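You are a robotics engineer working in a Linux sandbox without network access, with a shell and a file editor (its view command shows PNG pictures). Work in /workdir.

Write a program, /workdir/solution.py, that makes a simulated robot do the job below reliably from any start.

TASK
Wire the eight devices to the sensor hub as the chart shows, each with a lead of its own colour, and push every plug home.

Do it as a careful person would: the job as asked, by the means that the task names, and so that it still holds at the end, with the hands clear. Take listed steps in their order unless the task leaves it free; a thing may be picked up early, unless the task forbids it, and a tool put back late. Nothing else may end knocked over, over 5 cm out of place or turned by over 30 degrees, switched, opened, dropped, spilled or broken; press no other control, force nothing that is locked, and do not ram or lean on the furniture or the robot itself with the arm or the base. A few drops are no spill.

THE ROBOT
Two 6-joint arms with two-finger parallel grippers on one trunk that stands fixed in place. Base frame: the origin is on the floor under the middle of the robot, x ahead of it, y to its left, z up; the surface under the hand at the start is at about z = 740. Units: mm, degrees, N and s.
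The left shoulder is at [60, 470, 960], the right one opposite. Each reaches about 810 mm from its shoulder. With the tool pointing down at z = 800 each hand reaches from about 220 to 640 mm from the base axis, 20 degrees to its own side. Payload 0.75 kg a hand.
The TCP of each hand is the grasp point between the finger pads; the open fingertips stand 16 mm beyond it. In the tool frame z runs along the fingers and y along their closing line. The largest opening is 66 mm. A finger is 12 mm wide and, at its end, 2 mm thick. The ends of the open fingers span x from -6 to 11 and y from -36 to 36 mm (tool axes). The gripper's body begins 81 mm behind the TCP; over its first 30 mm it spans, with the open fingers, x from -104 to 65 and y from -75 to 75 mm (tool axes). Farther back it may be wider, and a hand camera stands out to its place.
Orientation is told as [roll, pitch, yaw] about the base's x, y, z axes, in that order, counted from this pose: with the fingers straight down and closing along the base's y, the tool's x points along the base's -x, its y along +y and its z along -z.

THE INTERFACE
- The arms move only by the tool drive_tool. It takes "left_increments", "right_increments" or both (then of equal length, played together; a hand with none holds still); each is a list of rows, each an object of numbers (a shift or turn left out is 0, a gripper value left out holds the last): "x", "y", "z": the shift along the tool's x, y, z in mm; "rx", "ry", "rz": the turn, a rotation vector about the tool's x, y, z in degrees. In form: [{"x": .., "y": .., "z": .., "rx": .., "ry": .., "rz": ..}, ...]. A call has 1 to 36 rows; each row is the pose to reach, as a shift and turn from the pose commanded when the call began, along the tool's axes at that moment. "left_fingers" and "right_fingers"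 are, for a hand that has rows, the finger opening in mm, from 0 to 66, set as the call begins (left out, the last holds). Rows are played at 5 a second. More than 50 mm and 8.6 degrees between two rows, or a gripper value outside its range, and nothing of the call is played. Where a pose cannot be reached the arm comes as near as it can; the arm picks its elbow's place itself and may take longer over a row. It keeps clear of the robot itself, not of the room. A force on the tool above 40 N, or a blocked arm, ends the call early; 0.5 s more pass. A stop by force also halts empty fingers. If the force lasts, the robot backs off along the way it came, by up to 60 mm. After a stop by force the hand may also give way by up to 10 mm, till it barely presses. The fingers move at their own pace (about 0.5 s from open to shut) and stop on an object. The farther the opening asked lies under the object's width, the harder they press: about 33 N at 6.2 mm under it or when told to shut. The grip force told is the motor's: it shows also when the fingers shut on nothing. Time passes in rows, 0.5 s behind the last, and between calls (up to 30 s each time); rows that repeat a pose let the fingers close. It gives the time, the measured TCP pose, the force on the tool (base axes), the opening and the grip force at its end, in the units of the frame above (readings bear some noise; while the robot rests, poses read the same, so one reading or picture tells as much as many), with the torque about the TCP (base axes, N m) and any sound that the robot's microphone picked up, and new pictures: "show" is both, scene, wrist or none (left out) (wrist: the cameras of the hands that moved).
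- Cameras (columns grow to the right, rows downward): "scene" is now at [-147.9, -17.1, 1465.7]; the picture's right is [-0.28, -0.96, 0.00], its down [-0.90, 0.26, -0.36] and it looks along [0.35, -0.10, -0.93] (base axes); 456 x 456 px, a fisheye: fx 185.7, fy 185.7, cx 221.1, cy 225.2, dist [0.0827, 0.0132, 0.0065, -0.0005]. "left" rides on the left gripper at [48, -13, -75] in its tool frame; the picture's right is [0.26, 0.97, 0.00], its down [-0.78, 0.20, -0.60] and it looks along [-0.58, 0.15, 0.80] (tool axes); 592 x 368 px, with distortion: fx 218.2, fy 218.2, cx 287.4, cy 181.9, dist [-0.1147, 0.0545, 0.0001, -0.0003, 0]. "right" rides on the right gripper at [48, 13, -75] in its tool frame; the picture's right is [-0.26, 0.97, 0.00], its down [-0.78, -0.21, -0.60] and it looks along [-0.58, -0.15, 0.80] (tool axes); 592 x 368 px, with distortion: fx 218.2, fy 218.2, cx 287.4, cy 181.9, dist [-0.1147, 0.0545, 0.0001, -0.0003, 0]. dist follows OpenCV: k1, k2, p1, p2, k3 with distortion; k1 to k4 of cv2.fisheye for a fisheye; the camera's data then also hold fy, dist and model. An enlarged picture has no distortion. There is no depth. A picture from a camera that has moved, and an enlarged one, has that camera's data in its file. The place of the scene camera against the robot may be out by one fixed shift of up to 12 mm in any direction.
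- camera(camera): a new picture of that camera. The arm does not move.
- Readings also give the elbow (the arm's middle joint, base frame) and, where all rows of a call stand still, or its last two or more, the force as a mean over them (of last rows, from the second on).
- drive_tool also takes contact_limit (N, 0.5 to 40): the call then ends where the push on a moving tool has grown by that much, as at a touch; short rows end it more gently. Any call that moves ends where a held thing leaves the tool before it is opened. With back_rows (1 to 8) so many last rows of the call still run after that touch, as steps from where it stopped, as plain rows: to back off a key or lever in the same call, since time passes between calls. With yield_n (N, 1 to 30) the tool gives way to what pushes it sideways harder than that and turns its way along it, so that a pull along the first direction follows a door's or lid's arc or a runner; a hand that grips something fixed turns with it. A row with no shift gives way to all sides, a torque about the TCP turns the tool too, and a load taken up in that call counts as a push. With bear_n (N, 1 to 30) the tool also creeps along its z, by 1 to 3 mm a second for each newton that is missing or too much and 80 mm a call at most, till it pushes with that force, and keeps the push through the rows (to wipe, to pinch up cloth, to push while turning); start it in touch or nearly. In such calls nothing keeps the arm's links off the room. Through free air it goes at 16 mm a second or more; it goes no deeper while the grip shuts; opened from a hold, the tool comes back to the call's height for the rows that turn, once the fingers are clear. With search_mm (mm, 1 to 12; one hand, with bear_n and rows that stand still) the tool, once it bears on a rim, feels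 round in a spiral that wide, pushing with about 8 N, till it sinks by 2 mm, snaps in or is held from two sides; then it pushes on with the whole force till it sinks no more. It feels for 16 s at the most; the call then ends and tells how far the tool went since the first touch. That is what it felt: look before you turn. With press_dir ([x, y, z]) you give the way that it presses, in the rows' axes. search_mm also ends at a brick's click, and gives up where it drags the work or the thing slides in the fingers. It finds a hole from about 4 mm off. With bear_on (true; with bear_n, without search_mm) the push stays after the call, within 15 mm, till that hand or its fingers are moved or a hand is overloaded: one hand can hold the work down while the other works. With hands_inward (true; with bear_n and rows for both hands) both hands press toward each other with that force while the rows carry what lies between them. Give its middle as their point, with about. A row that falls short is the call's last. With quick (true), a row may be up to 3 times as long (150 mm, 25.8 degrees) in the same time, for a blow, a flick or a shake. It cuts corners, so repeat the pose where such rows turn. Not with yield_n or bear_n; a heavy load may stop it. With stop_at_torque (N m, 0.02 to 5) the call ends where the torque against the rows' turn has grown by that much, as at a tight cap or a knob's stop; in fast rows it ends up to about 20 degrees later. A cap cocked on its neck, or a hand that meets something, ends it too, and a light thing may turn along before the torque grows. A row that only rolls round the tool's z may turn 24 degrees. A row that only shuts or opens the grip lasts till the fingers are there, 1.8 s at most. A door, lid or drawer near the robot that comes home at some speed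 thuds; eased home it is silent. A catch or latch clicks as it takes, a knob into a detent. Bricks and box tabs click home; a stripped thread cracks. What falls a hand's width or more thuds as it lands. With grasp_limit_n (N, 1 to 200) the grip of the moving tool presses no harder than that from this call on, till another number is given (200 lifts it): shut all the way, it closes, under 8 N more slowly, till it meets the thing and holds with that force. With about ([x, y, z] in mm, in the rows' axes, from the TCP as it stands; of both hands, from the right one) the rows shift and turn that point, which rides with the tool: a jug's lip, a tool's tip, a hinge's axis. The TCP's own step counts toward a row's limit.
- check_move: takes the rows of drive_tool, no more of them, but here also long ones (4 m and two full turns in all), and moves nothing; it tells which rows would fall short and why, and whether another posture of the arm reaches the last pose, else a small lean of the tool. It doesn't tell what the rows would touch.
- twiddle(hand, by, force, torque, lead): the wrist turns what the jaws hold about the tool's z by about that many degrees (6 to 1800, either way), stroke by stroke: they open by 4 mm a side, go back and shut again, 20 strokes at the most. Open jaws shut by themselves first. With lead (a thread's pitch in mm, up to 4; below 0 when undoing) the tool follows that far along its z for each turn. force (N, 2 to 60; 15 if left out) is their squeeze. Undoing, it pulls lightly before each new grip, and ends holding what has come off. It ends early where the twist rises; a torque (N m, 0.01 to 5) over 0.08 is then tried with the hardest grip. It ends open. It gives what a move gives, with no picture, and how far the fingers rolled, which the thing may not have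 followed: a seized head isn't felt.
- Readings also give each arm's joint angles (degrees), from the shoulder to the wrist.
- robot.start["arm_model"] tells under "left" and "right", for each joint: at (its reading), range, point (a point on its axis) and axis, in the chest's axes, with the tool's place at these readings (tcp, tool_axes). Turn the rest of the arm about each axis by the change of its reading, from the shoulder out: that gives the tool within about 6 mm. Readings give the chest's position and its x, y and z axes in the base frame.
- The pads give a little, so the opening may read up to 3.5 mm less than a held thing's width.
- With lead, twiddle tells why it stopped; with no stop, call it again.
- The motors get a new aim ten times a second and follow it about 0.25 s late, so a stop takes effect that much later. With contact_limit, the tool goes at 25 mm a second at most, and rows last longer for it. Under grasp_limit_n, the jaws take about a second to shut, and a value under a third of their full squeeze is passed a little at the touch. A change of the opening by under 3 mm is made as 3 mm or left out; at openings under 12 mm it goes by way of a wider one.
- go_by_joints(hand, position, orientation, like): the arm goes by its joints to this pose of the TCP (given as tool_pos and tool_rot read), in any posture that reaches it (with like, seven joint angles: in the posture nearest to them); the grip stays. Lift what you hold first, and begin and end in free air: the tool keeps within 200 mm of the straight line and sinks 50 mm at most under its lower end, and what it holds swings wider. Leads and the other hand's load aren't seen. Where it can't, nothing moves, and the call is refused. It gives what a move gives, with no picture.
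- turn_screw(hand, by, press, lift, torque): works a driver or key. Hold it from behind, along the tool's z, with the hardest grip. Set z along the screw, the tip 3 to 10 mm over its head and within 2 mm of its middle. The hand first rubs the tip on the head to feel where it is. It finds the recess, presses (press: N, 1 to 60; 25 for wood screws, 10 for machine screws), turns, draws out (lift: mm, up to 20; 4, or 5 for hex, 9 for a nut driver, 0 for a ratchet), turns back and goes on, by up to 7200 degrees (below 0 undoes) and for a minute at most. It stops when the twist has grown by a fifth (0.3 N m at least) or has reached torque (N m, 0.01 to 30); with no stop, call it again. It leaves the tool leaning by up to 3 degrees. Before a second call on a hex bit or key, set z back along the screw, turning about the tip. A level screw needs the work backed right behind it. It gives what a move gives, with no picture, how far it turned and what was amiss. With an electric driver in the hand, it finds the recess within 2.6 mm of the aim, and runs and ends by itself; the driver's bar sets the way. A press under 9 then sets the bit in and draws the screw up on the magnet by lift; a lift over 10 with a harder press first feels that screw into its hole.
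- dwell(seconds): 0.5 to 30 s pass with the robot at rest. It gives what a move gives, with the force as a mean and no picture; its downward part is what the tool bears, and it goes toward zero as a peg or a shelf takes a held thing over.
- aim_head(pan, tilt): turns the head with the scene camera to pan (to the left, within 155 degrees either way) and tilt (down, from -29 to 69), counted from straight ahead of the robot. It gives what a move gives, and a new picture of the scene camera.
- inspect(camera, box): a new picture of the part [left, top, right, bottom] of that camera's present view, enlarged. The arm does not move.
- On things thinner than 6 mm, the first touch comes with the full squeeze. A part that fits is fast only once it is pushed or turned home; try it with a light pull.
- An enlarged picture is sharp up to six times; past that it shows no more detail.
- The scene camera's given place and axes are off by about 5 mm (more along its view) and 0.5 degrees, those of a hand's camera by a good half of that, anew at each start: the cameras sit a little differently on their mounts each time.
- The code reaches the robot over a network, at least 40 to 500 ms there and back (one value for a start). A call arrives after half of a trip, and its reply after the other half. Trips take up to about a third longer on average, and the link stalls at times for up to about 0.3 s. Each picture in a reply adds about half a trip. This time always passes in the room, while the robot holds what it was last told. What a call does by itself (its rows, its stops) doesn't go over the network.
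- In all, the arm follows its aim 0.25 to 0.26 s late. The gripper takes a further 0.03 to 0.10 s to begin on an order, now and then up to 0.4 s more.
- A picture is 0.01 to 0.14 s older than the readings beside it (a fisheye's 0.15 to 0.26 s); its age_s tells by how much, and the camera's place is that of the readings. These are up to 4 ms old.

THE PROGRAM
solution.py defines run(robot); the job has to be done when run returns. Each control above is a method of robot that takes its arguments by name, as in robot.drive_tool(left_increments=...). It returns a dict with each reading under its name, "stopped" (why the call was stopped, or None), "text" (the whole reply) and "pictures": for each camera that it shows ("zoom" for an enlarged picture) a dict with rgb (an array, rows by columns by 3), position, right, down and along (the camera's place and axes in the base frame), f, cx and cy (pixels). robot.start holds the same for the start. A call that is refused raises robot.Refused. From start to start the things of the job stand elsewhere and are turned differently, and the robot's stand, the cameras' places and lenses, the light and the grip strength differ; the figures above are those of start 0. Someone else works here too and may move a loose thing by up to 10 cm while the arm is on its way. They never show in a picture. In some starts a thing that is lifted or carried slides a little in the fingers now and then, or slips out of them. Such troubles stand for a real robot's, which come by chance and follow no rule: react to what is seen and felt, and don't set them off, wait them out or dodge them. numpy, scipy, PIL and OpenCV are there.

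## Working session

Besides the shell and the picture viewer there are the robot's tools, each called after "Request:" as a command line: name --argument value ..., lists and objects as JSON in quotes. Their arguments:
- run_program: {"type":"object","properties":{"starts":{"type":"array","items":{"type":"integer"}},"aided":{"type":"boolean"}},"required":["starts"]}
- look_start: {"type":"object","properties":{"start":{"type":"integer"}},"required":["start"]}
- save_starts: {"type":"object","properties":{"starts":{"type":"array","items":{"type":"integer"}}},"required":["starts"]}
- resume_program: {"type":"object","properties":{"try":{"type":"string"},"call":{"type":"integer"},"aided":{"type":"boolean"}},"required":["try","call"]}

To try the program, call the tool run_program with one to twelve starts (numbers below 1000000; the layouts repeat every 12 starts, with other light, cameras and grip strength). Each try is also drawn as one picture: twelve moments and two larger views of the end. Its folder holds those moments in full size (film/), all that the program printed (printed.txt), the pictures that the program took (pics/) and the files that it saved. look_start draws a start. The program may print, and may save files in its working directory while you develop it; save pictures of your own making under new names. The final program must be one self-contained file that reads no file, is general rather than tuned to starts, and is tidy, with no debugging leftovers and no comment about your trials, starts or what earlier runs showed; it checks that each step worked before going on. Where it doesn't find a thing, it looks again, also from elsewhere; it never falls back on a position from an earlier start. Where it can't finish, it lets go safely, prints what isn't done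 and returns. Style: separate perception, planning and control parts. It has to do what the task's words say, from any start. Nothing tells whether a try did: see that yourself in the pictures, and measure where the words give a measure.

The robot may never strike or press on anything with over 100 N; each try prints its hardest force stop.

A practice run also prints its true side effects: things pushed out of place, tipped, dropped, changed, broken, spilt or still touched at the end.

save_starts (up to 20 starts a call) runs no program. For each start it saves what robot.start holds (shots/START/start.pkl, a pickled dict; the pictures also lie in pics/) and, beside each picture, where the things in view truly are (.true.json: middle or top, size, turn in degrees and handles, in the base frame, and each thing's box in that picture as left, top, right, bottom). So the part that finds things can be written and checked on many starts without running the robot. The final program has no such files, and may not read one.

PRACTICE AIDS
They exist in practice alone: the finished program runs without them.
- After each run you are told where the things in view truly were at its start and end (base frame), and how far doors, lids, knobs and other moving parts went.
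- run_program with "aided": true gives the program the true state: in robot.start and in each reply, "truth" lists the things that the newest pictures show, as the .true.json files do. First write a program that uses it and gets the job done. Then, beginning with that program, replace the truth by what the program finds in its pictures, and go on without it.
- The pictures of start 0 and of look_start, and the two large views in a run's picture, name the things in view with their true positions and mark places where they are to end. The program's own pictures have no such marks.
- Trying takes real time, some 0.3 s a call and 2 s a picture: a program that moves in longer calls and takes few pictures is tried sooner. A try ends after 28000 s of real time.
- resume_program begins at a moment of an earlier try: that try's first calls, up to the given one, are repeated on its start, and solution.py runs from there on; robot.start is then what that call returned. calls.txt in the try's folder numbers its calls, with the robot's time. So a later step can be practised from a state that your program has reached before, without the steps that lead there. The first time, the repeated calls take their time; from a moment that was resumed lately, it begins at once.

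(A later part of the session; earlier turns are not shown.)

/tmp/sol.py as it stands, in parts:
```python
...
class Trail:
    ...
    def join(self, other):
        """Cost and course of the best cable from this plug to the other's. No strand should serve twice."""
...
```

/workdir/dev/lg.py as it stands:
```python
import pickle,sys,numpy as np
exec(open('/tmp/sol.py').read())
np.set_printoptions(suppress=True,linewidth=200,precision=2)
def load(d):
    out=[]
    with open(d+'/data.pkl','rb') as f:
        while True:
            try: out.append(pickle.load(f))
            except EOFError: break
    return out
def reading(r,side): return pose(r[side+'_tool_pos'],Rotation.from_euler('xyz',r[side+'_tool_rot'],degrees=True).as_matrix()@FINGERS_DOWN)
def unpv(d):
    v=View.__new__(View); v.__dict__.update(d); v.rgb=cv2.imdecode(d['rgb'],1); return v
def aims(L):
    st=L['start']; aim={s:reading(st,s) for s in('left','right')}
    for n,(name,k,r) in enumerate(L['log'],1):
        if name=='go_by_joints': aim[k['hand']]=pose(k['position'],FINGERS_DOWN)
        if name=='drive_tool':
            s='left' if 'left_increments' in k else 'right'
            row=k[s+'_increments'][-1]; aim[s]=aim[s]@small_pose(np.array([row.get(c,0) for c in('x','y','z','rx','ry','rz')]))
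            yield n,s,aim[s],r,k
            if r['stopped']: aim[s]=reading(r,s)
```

```bash
cd /workdir; cat src/28_close.py; sed -n 1,183p src/10_geometry.py | grep -n "class Grid" -A 48; cat dev/e4.py dev/e2.py dev/rec.py; ls runs | tail -30; tail -5 runs/035_start82/calls.txt
```

```text
# ======================================================================================
# Perception: a plug or a socket at close range
# ======================================================================================

def bilinear(image, pixels):
    pixels = np.asarray(pixels, np.float32)
    values = cv2.remap(image, pixels.reshape(len(pixels), -1, 2), None, cv2.INTER_LINEAR)
    return values.reshape(pixels.shape[:-1] + image.shape[2:])


class Edges:
    """How strong an edge runs across a given direction anywhere in a picture, from 0 to 1."""

    def __init__(self, view, blur):
        image = cv2.GaussianBlur(np.log(view.rgb + np.float32(10)), (0, 0), blur)
        dv, du = (blur * slope for slope in np.gradient(image, axis=(0, 1)))
        self.tensor = np.dstack([(du * du).mean(2), 2 * (du * dv).mean(2), (dv * dv).mean(2)])

    def across(self, pixels, normals):
        """For pixels of shape (points, trials, 2) and one normal for each point."""
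        weights = np.c_[normals[:, 0] ** 2, normals.prod(1), normals[:, 1] ** 2]
        slope = np.sqrt(np.maximum((bilinear(self.tensor, pixels) * weights[:, None]).sum(-1), 0))
        return slope / (slope + 0.04)


class PlugContour:
    """The rims and flanks that a plug shows to a camera above and behind it."""
    RIMS = ((27.6, 4.5), (17.3, 7.5), (6.4, 7.3), (-16.4, 4.9), (-27.5, 3.0))
    FLANKS = ((22.5, 26.5), (8.0, 16.0), (-13.0, 5.0), (-26.5, -21.0))

    @classmethod
    def curves(cls, plug, eye):
        offset = eye - plug.centre
        offset = offset - plug.axis * (offset @ plug.axis)
        up = unit(offset)
        side = np.cross(plug.axis, up)

        def surface(along, radius, angle):
            return plug.at(along) + np.reshape(radius, (-1, 1)) * (np.outer(np.cos(angle), up) + np.outer(np.sin(angle), side))

        curves = [surface(along, radius, np.linspace(-1.15, 1.15, 16)) for along, radius in cls.RIMS]
        for ends, sign in itertools.product(cls.FLANKS, (-1, 1)):
            along = np.linspace(*ends, 8)
            radius = plug_radius(along)
            curves.append(surface(along, radius, sign * np.arccos(np.minimum(radius / np.linalg.norm(offset), 1))))
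        return curves

    @classmethod
    def project(cls, plug, view):
        """Pixels along the contour and the normals there."""
        curves = [view.project(curve) for curve in cls.curves(plug, view.eye)]
        tangents = unit(np.vstack([np.gradient(curve, axis=0) for curve in curves]))
        return np.vstack(curves), tangents[:, ::-1] * (1, -1)


def nearest_edges(edges, pixels, normals, reach):
    """The offset of the best edge along each normal, and its strength."""
    offsets = np.linspace(-reach, reach, 41)
    strength = edges.across(pixels[:, None] + offsets[:, None] * normals[:, None], normals)
    tops = np.pad((strength[:, 1:-1] >= strength[:, :-2]) & (strength[:, 1:-1] > strength[:, 2:]), ((0, 0), (1, 1)))
    best = (strength * tops * np.exp(-(offsets / reach) ** 2)).argmax(1)
    index = np.arange(len(pixels))
    return offsets[best], (strength * tops)[index, best]


def fit_plug(view, guess, up, spread):
    """Fits a plug's contour to an enlarged picture.

    The spread tells how far the guess may be out: along the plug, sideways and in the
    direction up (mm), then in yaw and pitch (degrees). The score is the share of the
    contour that was found, less a little for straying from the guess.
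    """
    side = unit(np.cross(up, guess.axis))
    frame = np.array([guess.axis, side, np.cross(guess.axis, side)])
    spread = np.array(spread, float)
    scale = view.focal[0] / np.linalg.norm(guess.centre - view.eye)

    def varied(values):
        return Plug(guess.centre + values[:3] @ frame, unit(np.r_[1, np.tan(np.radians(values[3:]))] @ frame))

    def settle(values):
        for window in (1.2, 0.8, 0.5, 0.35):
            pixels, normals = PlugContour.project(varied(values), view)
            offsets, strength = nearest_edges(fine, pixels, normals, window * scale)
            targets = pixels + offsets[:, None] * normals

            def errors(trial):
                return ((PlugContour.project(varied(trial), view)[0] - targets) * normals).sum(1) / scale

            slopes = np.array([errors(values + 0.1 * d) - errors(values) for d in np.eye(5)]).T / 0.1
            misses, step = errors(values), np.zeros(5)
            for _ in range(6):
                weights = strength / (1 + ((misses + slopes @ step) / (0.3 * window)) ** 2) / 0.3 ** 2
                normal = slopes.T @ (slopes * weights[:, None]) + np.diag(spread ** -2)
                step = -np.linalg.solve(normal, slopes.T @ (weights * misses) + values / spread ** 2)
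            values = values + step
        pixels, normals = PlugContour.project(varied(values), view)
        offsets, strength = nearest_edges(fine, pixels, normals, 0.5 * scale)
        share = np.mean(np.minimum(strength / 0.3, 1) * np.exp(-(offsets / (0.3 * scale)) ** 2))
        return replace(varied(values), score=float(share - 0.004 * ((values / spread) ** 2).sum()))

    coarse, fine = Edges(view, 0.35 * scale), Edges(view, max(0.11 * scale, 1.0))
    shifts = np.array(list(itertools.product(*(np.arange(-n, n + 1) / 2 for n in np.round(3.5 * spread[:2])))))
    starts = []
    for angles in itertools.product(*(np.arange(-2 * s // 3 + 1, 2 * s // 3 + 1) * 3.0 for s in spread[3:])):
        values = np.r_[0, 0, 0, angles]
        pixels, normals = PlugContour.project(varied(values), view)
        slopes = np.array([PlugContour.project(varied(values + d), view)[0] - pixels for d in np.eye(5)[:2]])
        scores = coarse.across(pixels[:, None] + np.einsum('sk,kpc->psc', shifts, slopes), normals).mean(0)
        starts.append((scores.max(), np.r_[shifts[scores.argmax()], 0, angles]))
    starts.sort(key=lambda start: -start[0])
    return max((settle(values) for _, values in starts[:3]), key=lambda plug: plug.score)


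def looks_like(view, plug, colour):
    """Whether a lying plug's body has this colour and is brighter than the table beside it."""
    body, *sides = (bilinear(view.rgb, view.project(plug.at(np.arange(-24.0, 4)) + offset))
                    for offset in (2 * Z, 13 * direction(plug.heading + 90), 13 * direction(plug.heading - 90)))
    names = [colour_name(sample) for sample in body]
    return names.count(colour) > len(names) / 3 and np.median(body.max(1)) > 1.15 * min(np.median(s.max(1)) for s in sides)


def locate(view, table, plug, colour):
    """A plug of the map as a close view shows it, or None.

    It may be some way off, lie on top of something, or be propped up by its cable.
    """
    expected = plug if plug.propped else table.tipped(plug, 0)
    trials = [(expected, spread, 0.0) for spread in ((2.5, 2.5, 1.5, 5, 2), (6, 4.5, 1.5, 11, 2), (4, 3, 5, 6, 8))]
    trials += [(table.tipped(plug, pitch), (4, 3, 1.5, 6, 3), 0.015) for pitch in (12, 22, 32)]
    best = None
    for guess, spread, doubt in trials:
        seen = fit_plug(view, guess, Z, spread)
        if seen.score - doubt > (best.score + 0.02 if best else 0.57) and looks_like(view, seen, colour):
            best = seen
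        if best and best.score > 0.72:
            break
    return best


def find_hole(view, y, plug):
    """Sideways and upward offset of a socket's hole from where it is expected, or None.

    The held plug may hide a part of it.
    """
    step, reach = 0.15, 4.5
    size, shift = int((reach + HOLE_RADIUS) / step) + 2, int(reach / step)
    grid = Grid.upright(y, SOCKET_Z, size * step, size * step, step)
    points = grid.points()
    image = cv2.GaussianBlur(np.log(view.sample(points)[0].max(2) + np.float32(10)), (0, 0), 1.3)
    sight = unit(points - view.eye)
    hidden = np.zeros(grid.shape, bool)
    for along in np.arange(5.0, PLUG_HALF - 1, 2.0):
        hidden |= np.linalg.norm(np.cross(sight, plug.at(along) - view.eye), axis=2) < plug_radius(along)
    slopes = np.array(np.gradient(image)) * ~hidden
    votes, angles = 0.0, np.radians(np.arange(0, 360, 6))
    for outward in np.c_[np.cos(angles), np.sin(angles)]:
        slope = np.tensordot(outward, slopes, 1)
        centre = size + outward[::-1] * HOLE_RADIUS / step
        votes += cv2.getRectSubPix((np.maximum(slope, 0) / (np.abs(slope) + 0.05)).astype(np.float32),
                                   (2 * shift + 1,) * 2, tuple(centre)) / len(angles)
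    i, j, score = peak(votes)
    return (grid.point(i + size - shift, j + size - shift) - socket_point(y))[1:] if score > 0.18 else None


67:class Grid:
68-    """A raster on a plane: pixel (row, column) lies at corner + row * down + column * right."""
69-
70-    def __init__(self, corner, down, right, shape):
71-        self.corner, self.down, self.right = (np.array(v, float) for v in (corner, down, right))
72-        self.shape = tuple(int(round(n)) for n in shape)
73-
74-    @classmethod
75-    def upright(cls, y, z, half_width, half_height, step, x=0.0):
76-        """On a plane parallel to the rack's face, as seen from the robot."""
77-        return cls((x, y + half_width, z + half_height), -step * Z, -step * Y,
78-                   (2 * half_height / step + 1, 2 * half_width / step + 1))
79-
80-    @classmethod
81-    def level(cls, x, y, half_depth, half_width, step, z):
82-        """On a level plane, as seen from above."""
83-        return cls((x + half_depth, y + half_width, z), -step * X, -step * Y,
84-                   (2 * half_depth / step + 1, 2 * half_width / step + 1))
85-
86-    def point(self, row, column):
87-        return self.corner + np.multiply.outer(row, self.down) + np.multiply.outer(column, self.right)
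88-
89-    def points(self):
90-        return self.point(*np.indices(self.shape))
91-
92-    def pixel(self, points):
93-        offset = np.asarray(points) - self.corner
94-        return tuple(offset @ axis / (axis @ axis) for axis in (self.down, self.right))
95-
96-
97-class View:
98-    """A picture with the lens and the pose of its camera."""
99-
100-    def __init__(self, picture):
101-        self.rgb = np.asarray(picture['rgb'])
102-        self.focal = np.array([picture['f'], picture.get('fy', picture['f'])], float)
103-        self.centre = np.array([picture['cx'], picture['cy']], float)
104-        self.model, self.dist = picture.get('model'), picture.get('dist')
105-        axes = np.array([picture['right'], picture['down'], picture['along']], float).T
106-        self.pose = pose(picture['position'], Rotation.from_matrix(axes).as_matrix())
107-
108-    @property
109-    def eye(self):
110-        return self.pose[:3, 3]
111-
112-    def moved(self, frame):
113-        view = copy.copy(self)
114-        view.pose = frame @ self.pose
115-        return view
import re,glob,sys,collections
rows=collections.defaultdict(list)
for d in sorted(sum((glob.glob(f'runs/{r}_*') for r in sys.argv[1:]),[])):
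    try: L=open(d+'/out.txt').read().split('\n')
    except Exception: continue
    st=int(d.split('start')[1]); seen=set()
    for i,l in enumerate(L):
        m=re.search(r'STEP seat (\d) \w+ \((-?\d+),(-?\d+).*-> (-?\d+)',l)
        if m and m[1] not in seen:
            nxt=next((x for x in L[i+1:] if ' leads ' in x),'')
            q=re.search(r' '+m[1]+r':([^|]*)',nxt)
            if q and '[' in q[1]:
                seen.add(m[1]); p=re.search(r'\((-?\d+),(-?\d+),\d+ h(-?\d+) s([\d.]+)',q[1])
                s2=next((x for x in L[i+1:] if re.search(r'STEP \w+ '+m[1]+' ',x)),'')
                hz=re.search(r'STEP (\w+).*hazard ([\d.]+)',s2)
                if p and hz: rows[m[1]].append((st%12,'%d:(%s,%s h%s)%s%s'%(st,p[1],p[2],p[3],'' if hz[1]=='seat' else hz[1].upper(),'' if float(hz[2])<2 else '!%.0f'%float(hz[2]))+('' if float(p[4]) else 'LOST')))
for k in sorted(rows): print(k,' '.join(r for _,r in sorted(rows[k])))
# e2.py RUN START call,call.. ycentre halfwidth [step]: maps with the tracked plugs and cables drawn
exec(open('dev/state.py').read())
d=f'runs/{sys.argv[1]}_start{sys.argv[2]}'; E=load(d); ims=[]; yc,hw=float(sys.argv[4]),float(sys.argv[5]); st=float(sys.argv[6]) if len(sys.argv)>6 else 0.9
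for n in map(int,sys.argv[3].split(',')):
    T=[e for e in E if e['tag']=='table' and e['n']<=n and len(e['views'])==3][-1]; Ls=[e for e in E if e['tag']=='leads' and e['n']<=n][-1]['leads']
    g=Grid.level(-160,yc,190,hw,st,PLUG_RADIUS); im=mosaic([unpv(v) for v in T['views']],g)[0]
    im=np.clip(255*(im/min(255,np.percentile(im,99.7)))**0.8,0,255).astype(np.uint8)[...,::-1].copy()
    P=lambda q:tuple(int(v) for v in g.pixel(q)[::-1])
    for l in Ls:
        k=DEVICE_Y.index(l['link'][0])+1
        for p in map(lambda p:Plug(*p),l['plugs']):
            if p.socket is None:
                cv2.arrowedLine(im,P(p.centre),P(p.at(20)),(0,0,255) if p.score else (255,0,0),1,tipLength=.3); cv2.putText(im,str(k),P(p.centre+8*Y),0,.45,(0,0,255))
        if l['cable'] is not None and any(p[3] is None for p in l['plugs']):
            for q in l['cable'][::2]: im[P(q)[1]%im.shape[0],P(q)[0]%im.shape[1]]=(255,0,255)
    cv2.putText(im,str(n),(5,15),0,.5,(0,255,0)); ims.append(im)
c=max(1,min(len(ims),1700//ims[0].shape[1]))
while len(ims)%c: ims.append(ims[0]*0)
cv2.imwrite('/tmp/m.png',np.vstack([np.hstack(ims[i:i+c]) for i in range(0,len(ims),c)]))


import pickle, time, traceback, random
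np.set_printoptions(suppress=True,linewidth=200,precision=2)
class Rec:
    def __init__(s,robot): s._r=robot; s.start=robot.start; s.Refused=robot.Refused; s.n=0; s.clock=0; s.last=robot.start; s.log=[]
    def __getattr__(s,n):
        f=getattr(s._r,n)
        def g(**k):
            r=f(**k); s.n+=1; s.clock=r.get('clock',s.clock)
            if 'left_tool_pos' in r: s.last=r
            s.log.append((n,k,{a:b for a,b in r.items() if a not in('pictures','arm_model')}))
            h=[l for l in r.get('text','').split('\n') if 'heard' in l]
            if h or r.get('stopped'): note('   !',h,r.get('stopped'))
            return r
        return g
G={}
def note(*a):
    if 'out' not in G: G['out']=open('out.txt','w')
    print(G['robot'].n,'%.0fs'%G['robot'].clock,*a,file=G['out'],flush=True)
def keep(tag,**k):
    if 'data' not in G: G['data']=open('data.pkl','wb')
    pickle.dump(dict(tag=tag,n=G['robot'].n,**k),G['data']); G['data'].flush()
def pv(v): return dict(v.__dict__,rgb=cv2.imencode('.png',v.rgb)[1])
def pl(p): return (p.centre,p.axis,p.score,p.socket)
def ps(p): return '(%.0f,%.0f,%.0f h%.0f s%.2f)'%(*p.centre,p.heading,p.score) if p.socket is None else '[%d]'%p.socket
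def pleads(L): return [dict(colour=l.colour,plugs=[pl(p) for p in l.plugs],link=l.link and (l.link.device,l.link.port),cable=l.cable,roam=l.roam,failures=l.failures) for l in L]
def hook(owner,name,before=None,after=None):
    d=owner if isinstance(owner,dict) else None; f=d[name] if d else getattr(owner,name)
    def g(*a,**k):
        if before: before(*a,**k)
        r=f(*a,**k)
        if after: after(r,*a,**k)
        return r
    if d: d[name]=g
    else: setattr(owner,name,g)
def _fit(r,v,g,up,sp): keep('fit',view=pv(v),guess=pl(g),up=up,spread=sp,result=pl(r),truth=G['robot'].last.get('truth')); note('  fit',r.centre-g.centre,np.degrees(r.axis-g.axis),'z %.1f score %.2f'%(r.centre[2],r.score))
hook(globals(),'fit_plug',after=_fit)
hook(globals(),'find_hole',after=lambda r,v,y,p:note('  hole',r,'tip',p.at(27.5)-socket_point(y)))
hook(TableMap,'__init__',before=lambda s,views:keep('table',truth=[r.get('truth') for _,_,r in G['robot'].log[-3:]],views=[pv(v) for v in views],leads=pleads(G['job'].leads)))
def _leads(r,job,*a,**k):
    keep('leads',leads=pleads(job.leads))
    note('leads',' | '.join('%d:'%(DEVICE_Y.index(l.link.device)+1)+' '.join(map(ps,l.plugs))+(' ?' if l.cable is None else '') for l in sorted(job.leads,key=lambda l:-l.link.device) if l.loose()))
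hook(Job,'track_leads',after=_leads); hook(Job,'find_leads',after=_leads); hook(Job,'look_closer',before=lambda j,y:note('CLOSER',y))
hook(Job,'__init__',before=lambda s,r:G.update(job=s))
hook(Hand,'calibrate',after=lambda r,h,*a:note('calibrated',[len(s[2]) for s in h.arm.calibration.sights],h.arm.calibration.values))
def _step(j,s):
    g=s.grip; note('STEP',s.action,DEVICE_Y.index(s.lead.link.device)+1,g.arm.side,ps(s.plug),'->',s.socket if s.place is None else ps(s.place),'spot %.0f draw %.0f lean %d roll %d/%d hazard %.1f cost %.1f'%(g.overhang*np.sign(g.spot[0,3]),g.draw,g.lean,g.roll,g.socket_roll,g.hazard,g.cost))
hook(Job,'perform',before=_step)
hook(Hand,'approach',after=lambda r,h,p,*a:p.propped and note('  propped',p.pitch))
hook(Hand,'take',after=lambda r,h,*a:note('  width',h.arm.width,G['robot'].last[h.arm.side+'_grasp_force']))
hook(Planner,'standing_out',after=lambda r,p,t,l:r and note('OUT',[(q.socket,round(d,1)) for _,q,d in r]))
hook(Hand,'_sight',after=lambda r,h,*a:note('  held dlean %.1f'%(lean_for(h.held)-h.grip.lean),h.held.centre-h.grip.held().centre))
hook(Hand,'seat',after=lambda r,h,*a:note('SEATED'))
def _F(a): return np.array(G['robot'].last[a.side+'_ft_force'])
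hook(Arm,'move',after=lambda r,a,*g,**k:note('    move',g[-1][:3,3],'miss',r,'F',_F(a),'trim',a.motors.trim[:3],'j4 %.0f'%a.joints[4]))
hook(Arm,'press',after=lambda r,a,st,pt:note('    press',st[-1][1],'tip',apply(a.tool,pt),'F',_F(a),'lead %.0f'%np.linalg.norm(a.aim[:3,3]-a.reading[:3,3])))
hook(Trouble,'__init__',before=lambda s,*a:note('TROUBLE',*a))
_run=run
def run(robot):
    G['robot']=robot=Rec(robot)
    try: _run(robot)
    except Exception: note(traceback.format_exc()); raise
    finally: keep('log',log=robot.log,start={k:v for k,v in robot.start.items() if k!='pictures'}); note('END')
033_start35
033_start4
033_start47
033_start59
033_start70
033_start71
034_start10
034_start11
034_start14
034_start16
034_start2
034_start22
034_start23
034_start35
034_start4
034_start47
034_start59
034_start71
035_start78
035_start79
035_start80
035_start81
035_start82
035_start83
035_start84
035_start85
035_start86
035_start87
035_start88
035_start89
1387 2639.6 s inspect
1388 2641.8 s drive_tool
1389 2650.2 s inspect
1390 2650.4 s inspect
1391 2650.5 s inspect
```

```bash
cd /workdir; cat > dev/f9.py <<'E'
import re,glob,sys
for d in sorted(sum((glob.glob(f'runs/{r}_*') for r in sys.argv[1:]),[])):
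    try: L=open(d+'/out.txt').read().split('\n')
    except Exception: continue
    idx=[i for i,l in enumerate(L) if ' STEP ' in l]+[len(L)]
    out=[]
    for a,b in zip(idx,idx[1:]):
        m=re.search(r'STEP (\w+) (\d) \w+ \((-?\d+),(-?\d+),\d+ h(-?\d+) s([\d.]+)\).*spot (-?\d+) draw (\d+).*hazard ([\d.]+)',L[a])
        if m and float(m[6])<0.66:
            t=[x.split('TROUBLE')[1][1:22] for x in L[a:b] if 'TROUBLE' in x]
            out.append('%s%s s%s sp%s hz%s %s%s'%(m[1],m[2],m[6][1:],m[7],m[9],t[0] if t else 'ok',' POP' if any('pop' in x for x in L[a:b]) else ''))
    if out: print(d[5:],' | '.join(out))
E
python dev/f9.py 028 035 | cut -c1-900; cat dev/state.py | head -40; cat dev/mk.sh
```

```text
028_start69 lay1 s.63 sp11 hz12.0 ok
028_start70 haul1 s.00 sp-183 hz0.0 the fingers missed a  | haul1 s.00 sp-184 hz3.5 the fingers missed a  | lay1 s.55 sp11 hz12.0 the fingers landed on | lay1 s.53 sp11 hz12.0 the left arm was stop POP | lay3 s.57 sp-120 hz9.3 the left arm cannot r | lay1 s.60 sp0 hz0.7 a plug is not where i | haul1 s.00 sp-183 hz0.0 the fingers missed a  | haul1 s.00 sp-171 hz0.0 the fingers missed a  | haul1 s.00 sp-171 hz3.5 the fingers missed a 
028_start71 lay3 s.64 sp-91 hz0.0 ok | lay6 s.59 sp-91 hz6.4 the fingers missed a  | seat6 s.57 sp0 hz10.1 a plug is not where i | lay6 s.49 sp-107 hz8.0 ok | lay6 s.55 sp-71 hz4.0 the fingers missed a  | lay1 s.57 sp-44 hz1.0 the fingers landed on | seat2 s.50 sp0 hz0.4 a plug is not where i | lay1 s.57 sp0 hz14.4 a plug is not where i | lay1 s.56 sp0 hz12.6 a plug is not where i | lay1 s.49 sp0 hz20.1 a plug is not where i | lay1 s.48 sp-9 hz12.3 the fingers missed a 
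028_start76 lay7 s.65 sp0 hz0.9 ok
028_start77 unhook4 s.63 sp-111 hz0.2 ok
035_start78 lay7 s.55 sp11 hz0.0 ok
035_start82 haul8 s.00 sp-184 hz4.0 the fingers missed a  | haul8 s.00 sp-194 hz4.0 the fingers missed a  | drag1 s.57 sp-28 hz0.0 the fingers missed a  | lay1 s.60 sp-90 hz3.1 the right arm was sto | lay1 s.61 sp-90 hz8.0 the fingers missed a  | lay1 s.61 sp-90 hz11.5 the fingers missed a  | lay1 s.61 sp-90 hz15.0 the fingers missed a  | lay1 s.61 sp-90 hz18.5 the fingers missed a  | lay1 s.61 sp-106 hz12.0 the fingers missed a  | drag1 s.59 sp-28 hz0.0 the fingers missed a  | lay1 s.61 sp-90 hz8.0 the fingers missed a  | haul8 s.00 sp-183 hz0.0 the fingers missed a  | lay1 s.61 sp-90 hz12.0 the fingers missed a  | lay1 s.60 sp-71 hz0.0 the fingers missed a  | lay1 s.59 sp-90 hz8.0 the fingers missed a  | haul8 s.00 sp-183 hz0.0 the fingers missed a  | lay1 s.59 sp-90 hz8.0 the fingers missed a  | haul8 s.00 sp-183 hz0.0 the fingers missed a  | lay1 s.58 sp-71 hz0.0 the fingers missed a
035_start84 seat4 s.65 sp0 hz1.7 a plug is not where i | seat4 s.62 sp0 hz0.4 a plug is not where i | lay3 s.62 sp-44 hz4.0 ok
035_start86 lay2 s.63 sp-22 hz1.4 ok | lay2 s.61 sp0 hz1.0 ok | seat1 s.55 sp0 hz4.4 a plug is not where i | lay1 s.47 sp-9 hz4.0 the fingers missed a  | lay8 s.61 sp-71 hz0.0 the fingers missed a  | lay8 s.65 sp-91 hz0.0 the fingers missed a 
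035_start88 lay2 s.65 sp-22 hz4.0 the left arm was stop | seat2 s.53 sp0 hz12.0 the left arm was stop POP | lay3 s.58 sp11 hz0.0 ok | seat2 s.53 sp0 hz0.0 a plug is not where i | seat2 s.52 sp0 hz0.0 a plug is not where i | seat2 s.47 sp0 hz0.0 a plug is not where i | seat2 s.51 sp0 hz0.0 a plug is not where i | lay2 s.50 sp0 hz6.8 the left arm was stop POP | seat3 s.54 sp0 hz3.9 ok | seat2 s.54 sp0 hz3.2 a plug is not where i | seat2 s.54 sp0 hz4.1 a plug is not where i | lay2 s.57 sp-108 hz0.0 the left arm was stop | lay2 s.57 sp-108 hz0.0 the left arm was stop | lay2 s.57 sp-107 hz0.0 the left arm was stop POP | lay5 s.58 sp-110 hz0.0 ok POP | lay2 s.61 sp-93 hz0.0 the fingers missed a  | seat5 s.52 sp0 hz4.0 a plug is not where i | seat5 s.56 sp0 hz12.0 a plug is not where i | lay5 s.54 sp-108 hz4.0 the fingers missed a  | seat5 s.58 sp0 hz12.0 the right arm was sto POP | drag2 s.50 
exec(open('dev/lg.py').read())
def planner_for(E):
    L=[e for e in E if e['tag']=='log'][0]
    class R: start=pickle.load(open('shots/0/start.pkl','rb'))
    arms=[Arm(R,s) for s in('left','right')]
    for a in arms: a.calibration=Calibration(a.kinematics,inverse(pose((545.5,-30,740))),a.calibration.given_mount)
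    return arms
def state(E,n):
    T=[e for e in E if e['tag']=='table' and e['n']<=n and len(e['views'])==3][-1]; Ls=[e for e in E if e['tag']=='leads' and e['n']<=n][-1]['leads']
    leads=[Lead(l['colour'],[Plug(*p) for p in l['plugs']],Link(*l['link'],l['colour']),l['cable'],l['roam'],l['failures']) for l in Ls]
    return TableMap([unpv(v) for v in T['views']]),leads
def ps(p): return '(%.0f,%.0f,%.0f h%.0f p%.0f s%.2f)'%(*p.centre,p.heading,p.pitch,p.score) if p.socket is None else '[%d]'%p.socket
def ss(s):
    if not s: return 'None'
    g=s.grip; return ' '.join(map(str,(s.action,DEVICE_Y.index(s.lead.link.device)+1,g.arm.side,ps(s.plug),'->',s.socket if s.place is None else ps(s.place),'spot %.0f draw %.0f l%d r%d/%d hz %.1f c%.1f'%(g.overhang,g.draw,g.lean,g.roll,g.socket_roll,g.hazard,g.cost))))
#!/bin/bash
# mk.sh [extra files]: builds solution.py (and /tmp/sol.py for offline tests)
cd /workdir; cat src/*.py > /tmp/sol.py; cat src/*.py "$@" > solution.py
```

```bash
cd /workdir; python - <<'E'
import re,glob
for d in sorted(glob.glob('runs/*')):
    try: L=open(d+'/out.txt').read().split('\n')
    except Exception: continue
    idx=[i for i,l in enumerate(L) if ' STEP ' in l]+[len(L)]
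    out=[]
    for a,b in zip(idx,idx[1:]):
        if 'STEP haul' in L[a]:
            t=[x.split('TROUBLE')[1][1:22] for x in L[a:b] if 'TROUBLE' in x]
            out.append('%s:%s%s'%(L[a].split()[0],t[0][-12:] if t else 'ok',' POP' if any('pop' in x for x in L[a:b]) else ''))
    if out: print(d[5:],' | '.join(out))
E
grep -h "STEP haul" runs/035_start82/out.txt runs/028_start70/out.txt | cut -c1-170
```

```text
028_start70 779:rs missed a  | 804:rs missed a  | 1004:rs missed a  | 1050:ok | 1136:rs missed a  | 1162:rs missed a  | 1187:rs missed a 
035_start82 697:rs missed a  | 723:rs missed a  | 991:rs missed a  | 1130:rs missed a  | 1211:rs missed a 
035_start88 1416:ok
697 1118s STEP haul 8 right (-454,-179,7 h-158 s0.00) -> (-262,-365,7 h-158 s1.00) spot -184 draw 0 lean 0 roll 0/0 hazard 4.0 cost 12.4
723 1168s STEP haul 8 right (-461,-146,7 h-171 s0.00) -> (-281,-322,7 h-171 s1.00) spot -194 draw 0 lean 0 roll 0/0 hazard 4.0 cost 13.0
991 1743s STEP haul 8 right (-463,-138,7 h-166 s0.00) -> (-270,-339,7 h-166 s1.00) spot -183 draw 0 lean 0 roll 0/0 hazard 0.0 cost 6.3
1130 2048s STEP haul 8 right (-470,-129,7 h-173 s0.00) -> (-273,-322,7 h-173 s1.00) spot -183 draw 0 lean 0 roll 0/0 hazard 0.0 cost 7.2
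1211 2225s STEP haul 8 right (-466,-151,7 h-165 s0.00) -> (-269,-343,7 h-165 s1.00) spot -183 draw 0 lean 0 roll 0/0 hazard 0.0 cost 8.2
779 1206s STEP haul 1 left (-454,207,7 h159 s0.00) -> (-263,362,7 h159 s1.00) spot -183 draw 0 lean 0 roll 0/0 hazard 0.0 cost 8.6
804 1249s STEP haul 1 left (-458,202,7 h161 s0.00) -> (-266,356,7 h161 s1.00) spot -184 draw 0 lean 0 roll 0/0 hazard 3.5 cost 11.2
1004 1613s STEP haul 3 left (-84,56,7 h-172 s0.83) -> (-232,317,7 h-172 s1.00) spot -111 draw 0 lean 10 roll 8/0 hazard 0.0 cost 3.4
1050 1698s STEP haul 3 left (-80,84,7 h-152 s0.80) -> (-221,370,7 h-152 s1.00) spot -57 draw 0 lean 10 roll -8/0 hazard 8.0 cost 10.9
1136 1870s STEP haul 1 right (-418,252,7 h137 s0.00) -> (-231,46,7 h137 s1.00) spot -183 draw 0 lean 10 roll -8/0 hazard 0.0 cost 10.3
1162 1917s STEP haul 1 left (-435,231,7 h148 s0.00) -> (-237,399,7 h148 s1.00) spot -171 draw 0 lean 0 roll 0/0 hazard 0.0 cost 6.8
1187 1959s STEP haul 1 left (-436,230,7 h148 s0.00) -> (-237,399,7 h148 s1.00) spot -171 draw 0 lean 0 roll 0/0 hazard 3.5 cost 11.2
```

```bash
cd /workdir; bash dev/mk.sh dev/rec.py; grep -E "STEP \w+ 8 " runs/035_start82/out.txt | cut -c1-150 | head -12; grep -E "STEP \w+ 1 " runs/028_start70/out.txt | cut -c1-150 | head -12
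```

```text
187 289s STEP untangle 8 right (-146,-385,7 h41 s0.83) -> (-110,-480,7 h4 s1.00) spot -22 draw 42 lean 10 roll 0/0 hazard 1.0 cost 4.5
659 1043s STEP seat 8 right (-106,-464,7 h-0 s0.84) -> -90.0 spot 0 draw 0 lean 16 roll 0/8 hazard 1.0 cost 2.6
697 1118s STEP haul 8 right (-454,-179,7 h-158 s0.00) -> (-262,-365,7 h-158 s1.00) spot -184 draw 0 lean 0 roll 0/0 hazard 4.0 cost 12.4
723 1168s STEP haul 8 right (-461,-146,7 h-171 s0.00) -> (-281,-322,7 h-171 s1.00) spot -194 draw 0 lean 0 roll 0/0 hazard 4.0 cost 13.0
894 1529s STEP push 8 right [-90] -> -90.0 spot 0 draw 0 lean 25 roll 0/0 hazard 0.0 cost 0.0
991 1743s STEP haul 8 right (-463,-138,7 h-166 s0.00) -> (-270,-339,7 h-166 s1.00) spot -183 draw 0 lean 0 roll 0/0 hazard 0.0 cost 6.3
1130 2048s STEP haul 8 right (-470,-129,7 h-173 s0.00) -> (-273,-322,7 h-173 s1.00) spot -183 draw 0 lean 0 roll 0/0 hazard 0.0 cost 7.2
1211 2225s STEP haul 8 right (-466,-151,7 h-165 s0.00) -> (-269,-343,7 h-165 s1.00) spot -183 draw 0 lean 0 roll 0/0 hazard 0.0 cost 8.2
48 75s STEP lay 1 left (-70,378,7 h-7 s0.81) -> (-80,460,7 h16 s1.00) spot 0 draw 0 lean 18 roll 0/0 hazard 0.0 cost 0.9
66 104s STEP drag 1 left (-54,466,7 h21 s0.84) -> (-113,426,7 h-6 s1.00) spot -175 draw 0 lean 0 roll 0/0 hazard 0.0 cost 0.0
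742 1149s STEP seat 1 left (-108,436,7 h9 s0.84) -> 90.0 spot 0 draw 0 lean 16 roll 0/-23 hazard 1.3 cost 3.2
779 1206s STEP haul 1 left (-454,207,7 h159 s0.00) -> (-263,362,7 h159 s1.00) spot -183 draw 0 lean 0 roll 0/0 hazard 0.0 cost 8.6
804 1249s STEP haul 1 left (-458,202,7 h161 s0.00) -> (-266,356,7 h161 s1.00) spot -184 draw 0 lean 0 roll 0/0 hazard 3.5 cost 11.2
824 1282s STEP lay 1 left (-88,92,7 h91 s0.55) -> (-100,404,7 h50 s1.00) spot 11 draw 26 lean 0 roll -8/0 hazard 12.0 cost 27.0
952 1513s STEP lay 1 left (-92,66,7 h100 s0.53) -> (-100,404,7 h50 s1.00) spot 11 draw 26 lean 0 roll -8/0 hazard 12.0 cost 31.0
1117 1831s STEP lay 1 right (-118,-206,7 h-129 s0.60) -> (-190,60,7 h50 s1.00) spot 0 draw 10 lean 10 roll -8/0 hazard 0.7 cost 40.2
1136 1870s STEP haul 1 right (-418,252,7 h137 s0.00) -> (-231,46,7 h137 s1.00) spot -183 draw 0 lean 10 roll -8/0 hazard 0.0 cost 10.3
1162 1917s STEP haul 1 left (-435,231,7 h148 s0.00) -> (-237,399,7 h148 s1.00) spot -171 draw 0 lean 0 roll 0/0 hazard 0.0 cost 6.8
1187 1959s STEP haul 1 left (-436,230,7 h148 s0.00) -> (-237,399,7 h148 s1.00) spot -171 draw 0 lean 0 roll 0/0 hazard 3.5 cost 11.2
1228 2028s STEP push 1 left [90] -> 90.0 spot 0 draw 0 lean 25 roll 0/-16 hazard 0.0 cost 0.4
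```

```bash
cd /workdir; python dev/e2.py 035 82 186,210,659,697 -290 250 1.2; cp /tmp/m.png /tmp/a.png; python dev/e2.py 028 70 48,100,742,779 290 250 1.2; python -c "
import cv2,numpy as np
a,b=cv2.imread('/tmp/a.png'),cv2.imread('/tmp/m.png');cv2.imwrite('/tmp/m.png',np.vstack([a,b]))"
```

```text
(no output)
```

View /tmp/m.png

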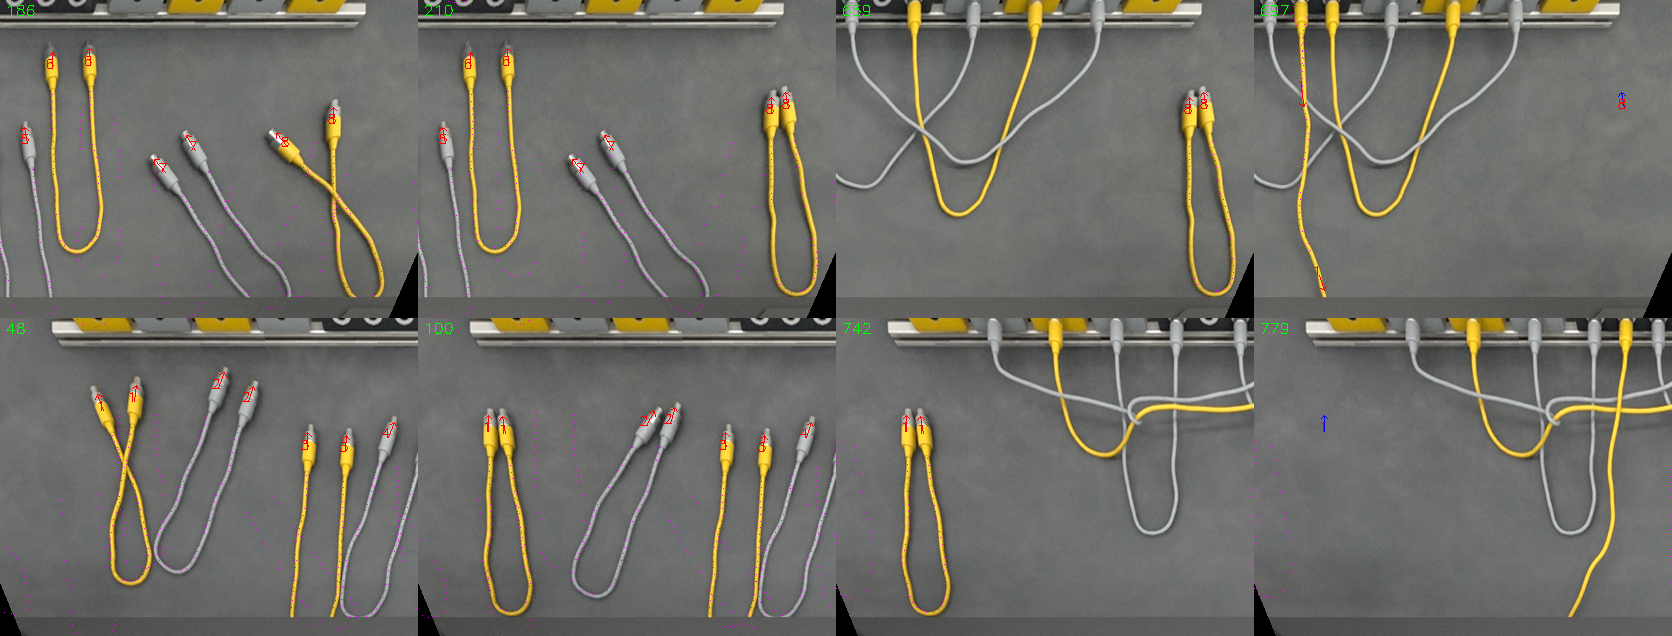

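```bash
cd /workdir; cat > dev/f8.py <<'E'
import re,glob,sys,math
rows=[]
for d in sorted(sum((glob.glob(f'runs/{r}_*') for r in sys.argv[1:]),[])):
    try: L=open(d+'/out.txt').read().split('\n')
    except Exception: continue
    st=int(d.split('start')[1]); seen=set(); last=''; hist={}
    for i,l in enumerate(L):
        if ' leads ' in l: last=l
        m=re.search(r'STEP (\w+) (\d) ',l)
        if m and m[1]!='seat': hist[m[2]]=hist.get(m[2],'')+m[1][0]
        m=re.search(r'STEP seat (\d) \w+ \((-?\d+),(-?\d+).*-> (-?\d+)',l)
        if m and m[1] not in seen:
            nxt=next((x for x in L[i+1:] if ' leads ' in x),'')
            q=re.search(r' '+m[1]+r':([^|]*)',nxt); b=re.search(r' '+m[1]+r':([^|]*)',last)
            if q and '[' in q[1]:
                seen.add(m[1]); p=re.search(r'\((-?\d+),(-?\d+),\d+ h(-?\d+) s([\d.]+)',q[1])
                P=[tuple(map(float,x)) for x in re.findall(r'\((-?\d+),(-?\d+),\d+ h(-?\d+) s([\d.]+)',b[1])]
                if len(P)<2: continue
                gap=math.dist(P[0][:2],P[1][:2]); o=max(P,key=lambda x:math.dist(x[:2],(int(m[2]),int(m[3]))))
                rows.append((gap,'%d lead%s gap%.0f %s first(%s,%s)->%s second(%.0f,%.0f h%.0f)->(%s,%s h%s s%s)'%(st,m[1],gap,hist.get(m[1],'-'),m[2],m[3],m[4],*o[:3],p[1],p[2],p[3],p[4])))
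for g,r in sorted(rows):
    if g<24: print(r)
print(len(rows))
E
python dev/f8.py 028 035
```

```text
74 lead4 gap17 d first(-124,86)->195 second(-117,70 h20)->(-36,59 h-31 s0.83)
79 lead1 gap18 lld first(-98,440)->90 second(-99,458 h1)->(-124,360 h61 s0.90)
70 lead8 gap18 l first(-88,-462)->-90 second(-86,-480 h8)->(-177,-344 h-81 s0.89)
71 lead7 gap18 dlludu first(-88,-344)->-54 second(-90,-362 h-2)->(-54,-340 h-52 s0.77)
66 lead8 gap19 dlld first(-100,-438)->-90 second(-105,-456 h-9)->(-74,-398 h-69 s0.84)
66 lead4 gap19 uuuu first(-128,30)->195 second(-134,12 h-28)->(-80,10 h-48 s0.72)
89 lead3 gap19 dll first(-74,252)->-18 second(-80,270 h0)->(-90,278 h58 s0.82)
69 lead1 gap19 uuuddllll first(-74,431)->90 second(-74,450 h-1)->(-28,324 h42 s0.74)
70 lead1 gap19 ld first(-108,436)->90 second(-106,455 h1)->(-106,455 h1 s0.00)
86 lead2 gap20 dldlld first(-111,360)->18 second(-130,365 h71)->(-124,342 h80 s0.81)
78 lead2 gap20 dlld first(-112,348)->18 second(-120,366 h0)->(-74,334 h61 s0.86)
83 lead1 gap20 uddudllulllulul first(-60,400)->90 second(-72,416 h41)->(-96,342 h61 s0.90)
78 lead1 gap20 lld first(-100,436)->90 second(-99,456 h-0)->(-110,398 h79 s0.81)
76 lead1 gap20 dddlll first(-84,434)->90 second(-93,452 h2)->(-66,378 h61 s0.86)
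66 lead7 gap20 dlld first(-126,-352)->-54 second(-130,-372 h-0)->(-92,-326 h-51 s0.81)
76 lead5 gap20 d first(-100,-50)->-195 second(-96,-30 h-1)->(-88,-38 h42 s0.76)
67 lead3 gap21 uuduulld first(-99,256)->-18 second(-104,276 h0)->(-104,266 h61 s0.82)
83 lead3 gap21 dllld first(-99,222)->-18 second(-104,242 h-9)->(-96,239 h59 s0.84)
82 lead8 gap21 u first(-106,-464)->-90 second(-100,-484 h9)->(-100,-484 h9 s0.00)
71 lead4 gap21 uuudulld first(-117,164)->195 second(-120,143 h-0)->(-54,122 h-11 s0.80)
82 lead6 gap21 dll first(-87,-241)->-126 second(-84,-262 h1)->(-28,-228 h-20 s0.85)
86 lead8 gap21 udddlll first(-108,-402)->-90 second(-122,-418 h-40)->(-135,-372 h-69 s0.82)
69 lead7 gap22 dll first(-69,-334)->-54 second(-69,-356 h0)->(-48,-324 h-41 s0.83)
84 lead7 gap22 lld first(-94,-344)->-54 second(-96,-366 h1)->(-40,-298 h-30 s0.79)
77 lead6 gap23 uuuulllld first(-88,-256)->-126 second(-93,-278 h0)->(-30,-256 h-29 s0.86)
89 lead6 gap23 ulll first(-87,-262)->-126 second(-93,-284 h2)->(-36,-274 h-30 s0.93)
72 lead2 gap23 dlll first(-68,340)->18 second(-75,362 h1)->(-100,308 h60 s0.84)
77 lead8 gap24 dlld first(-105,-416)->-90 second(-111,-439 h8)->(-116,-414 h-71 s0.87)
189
```

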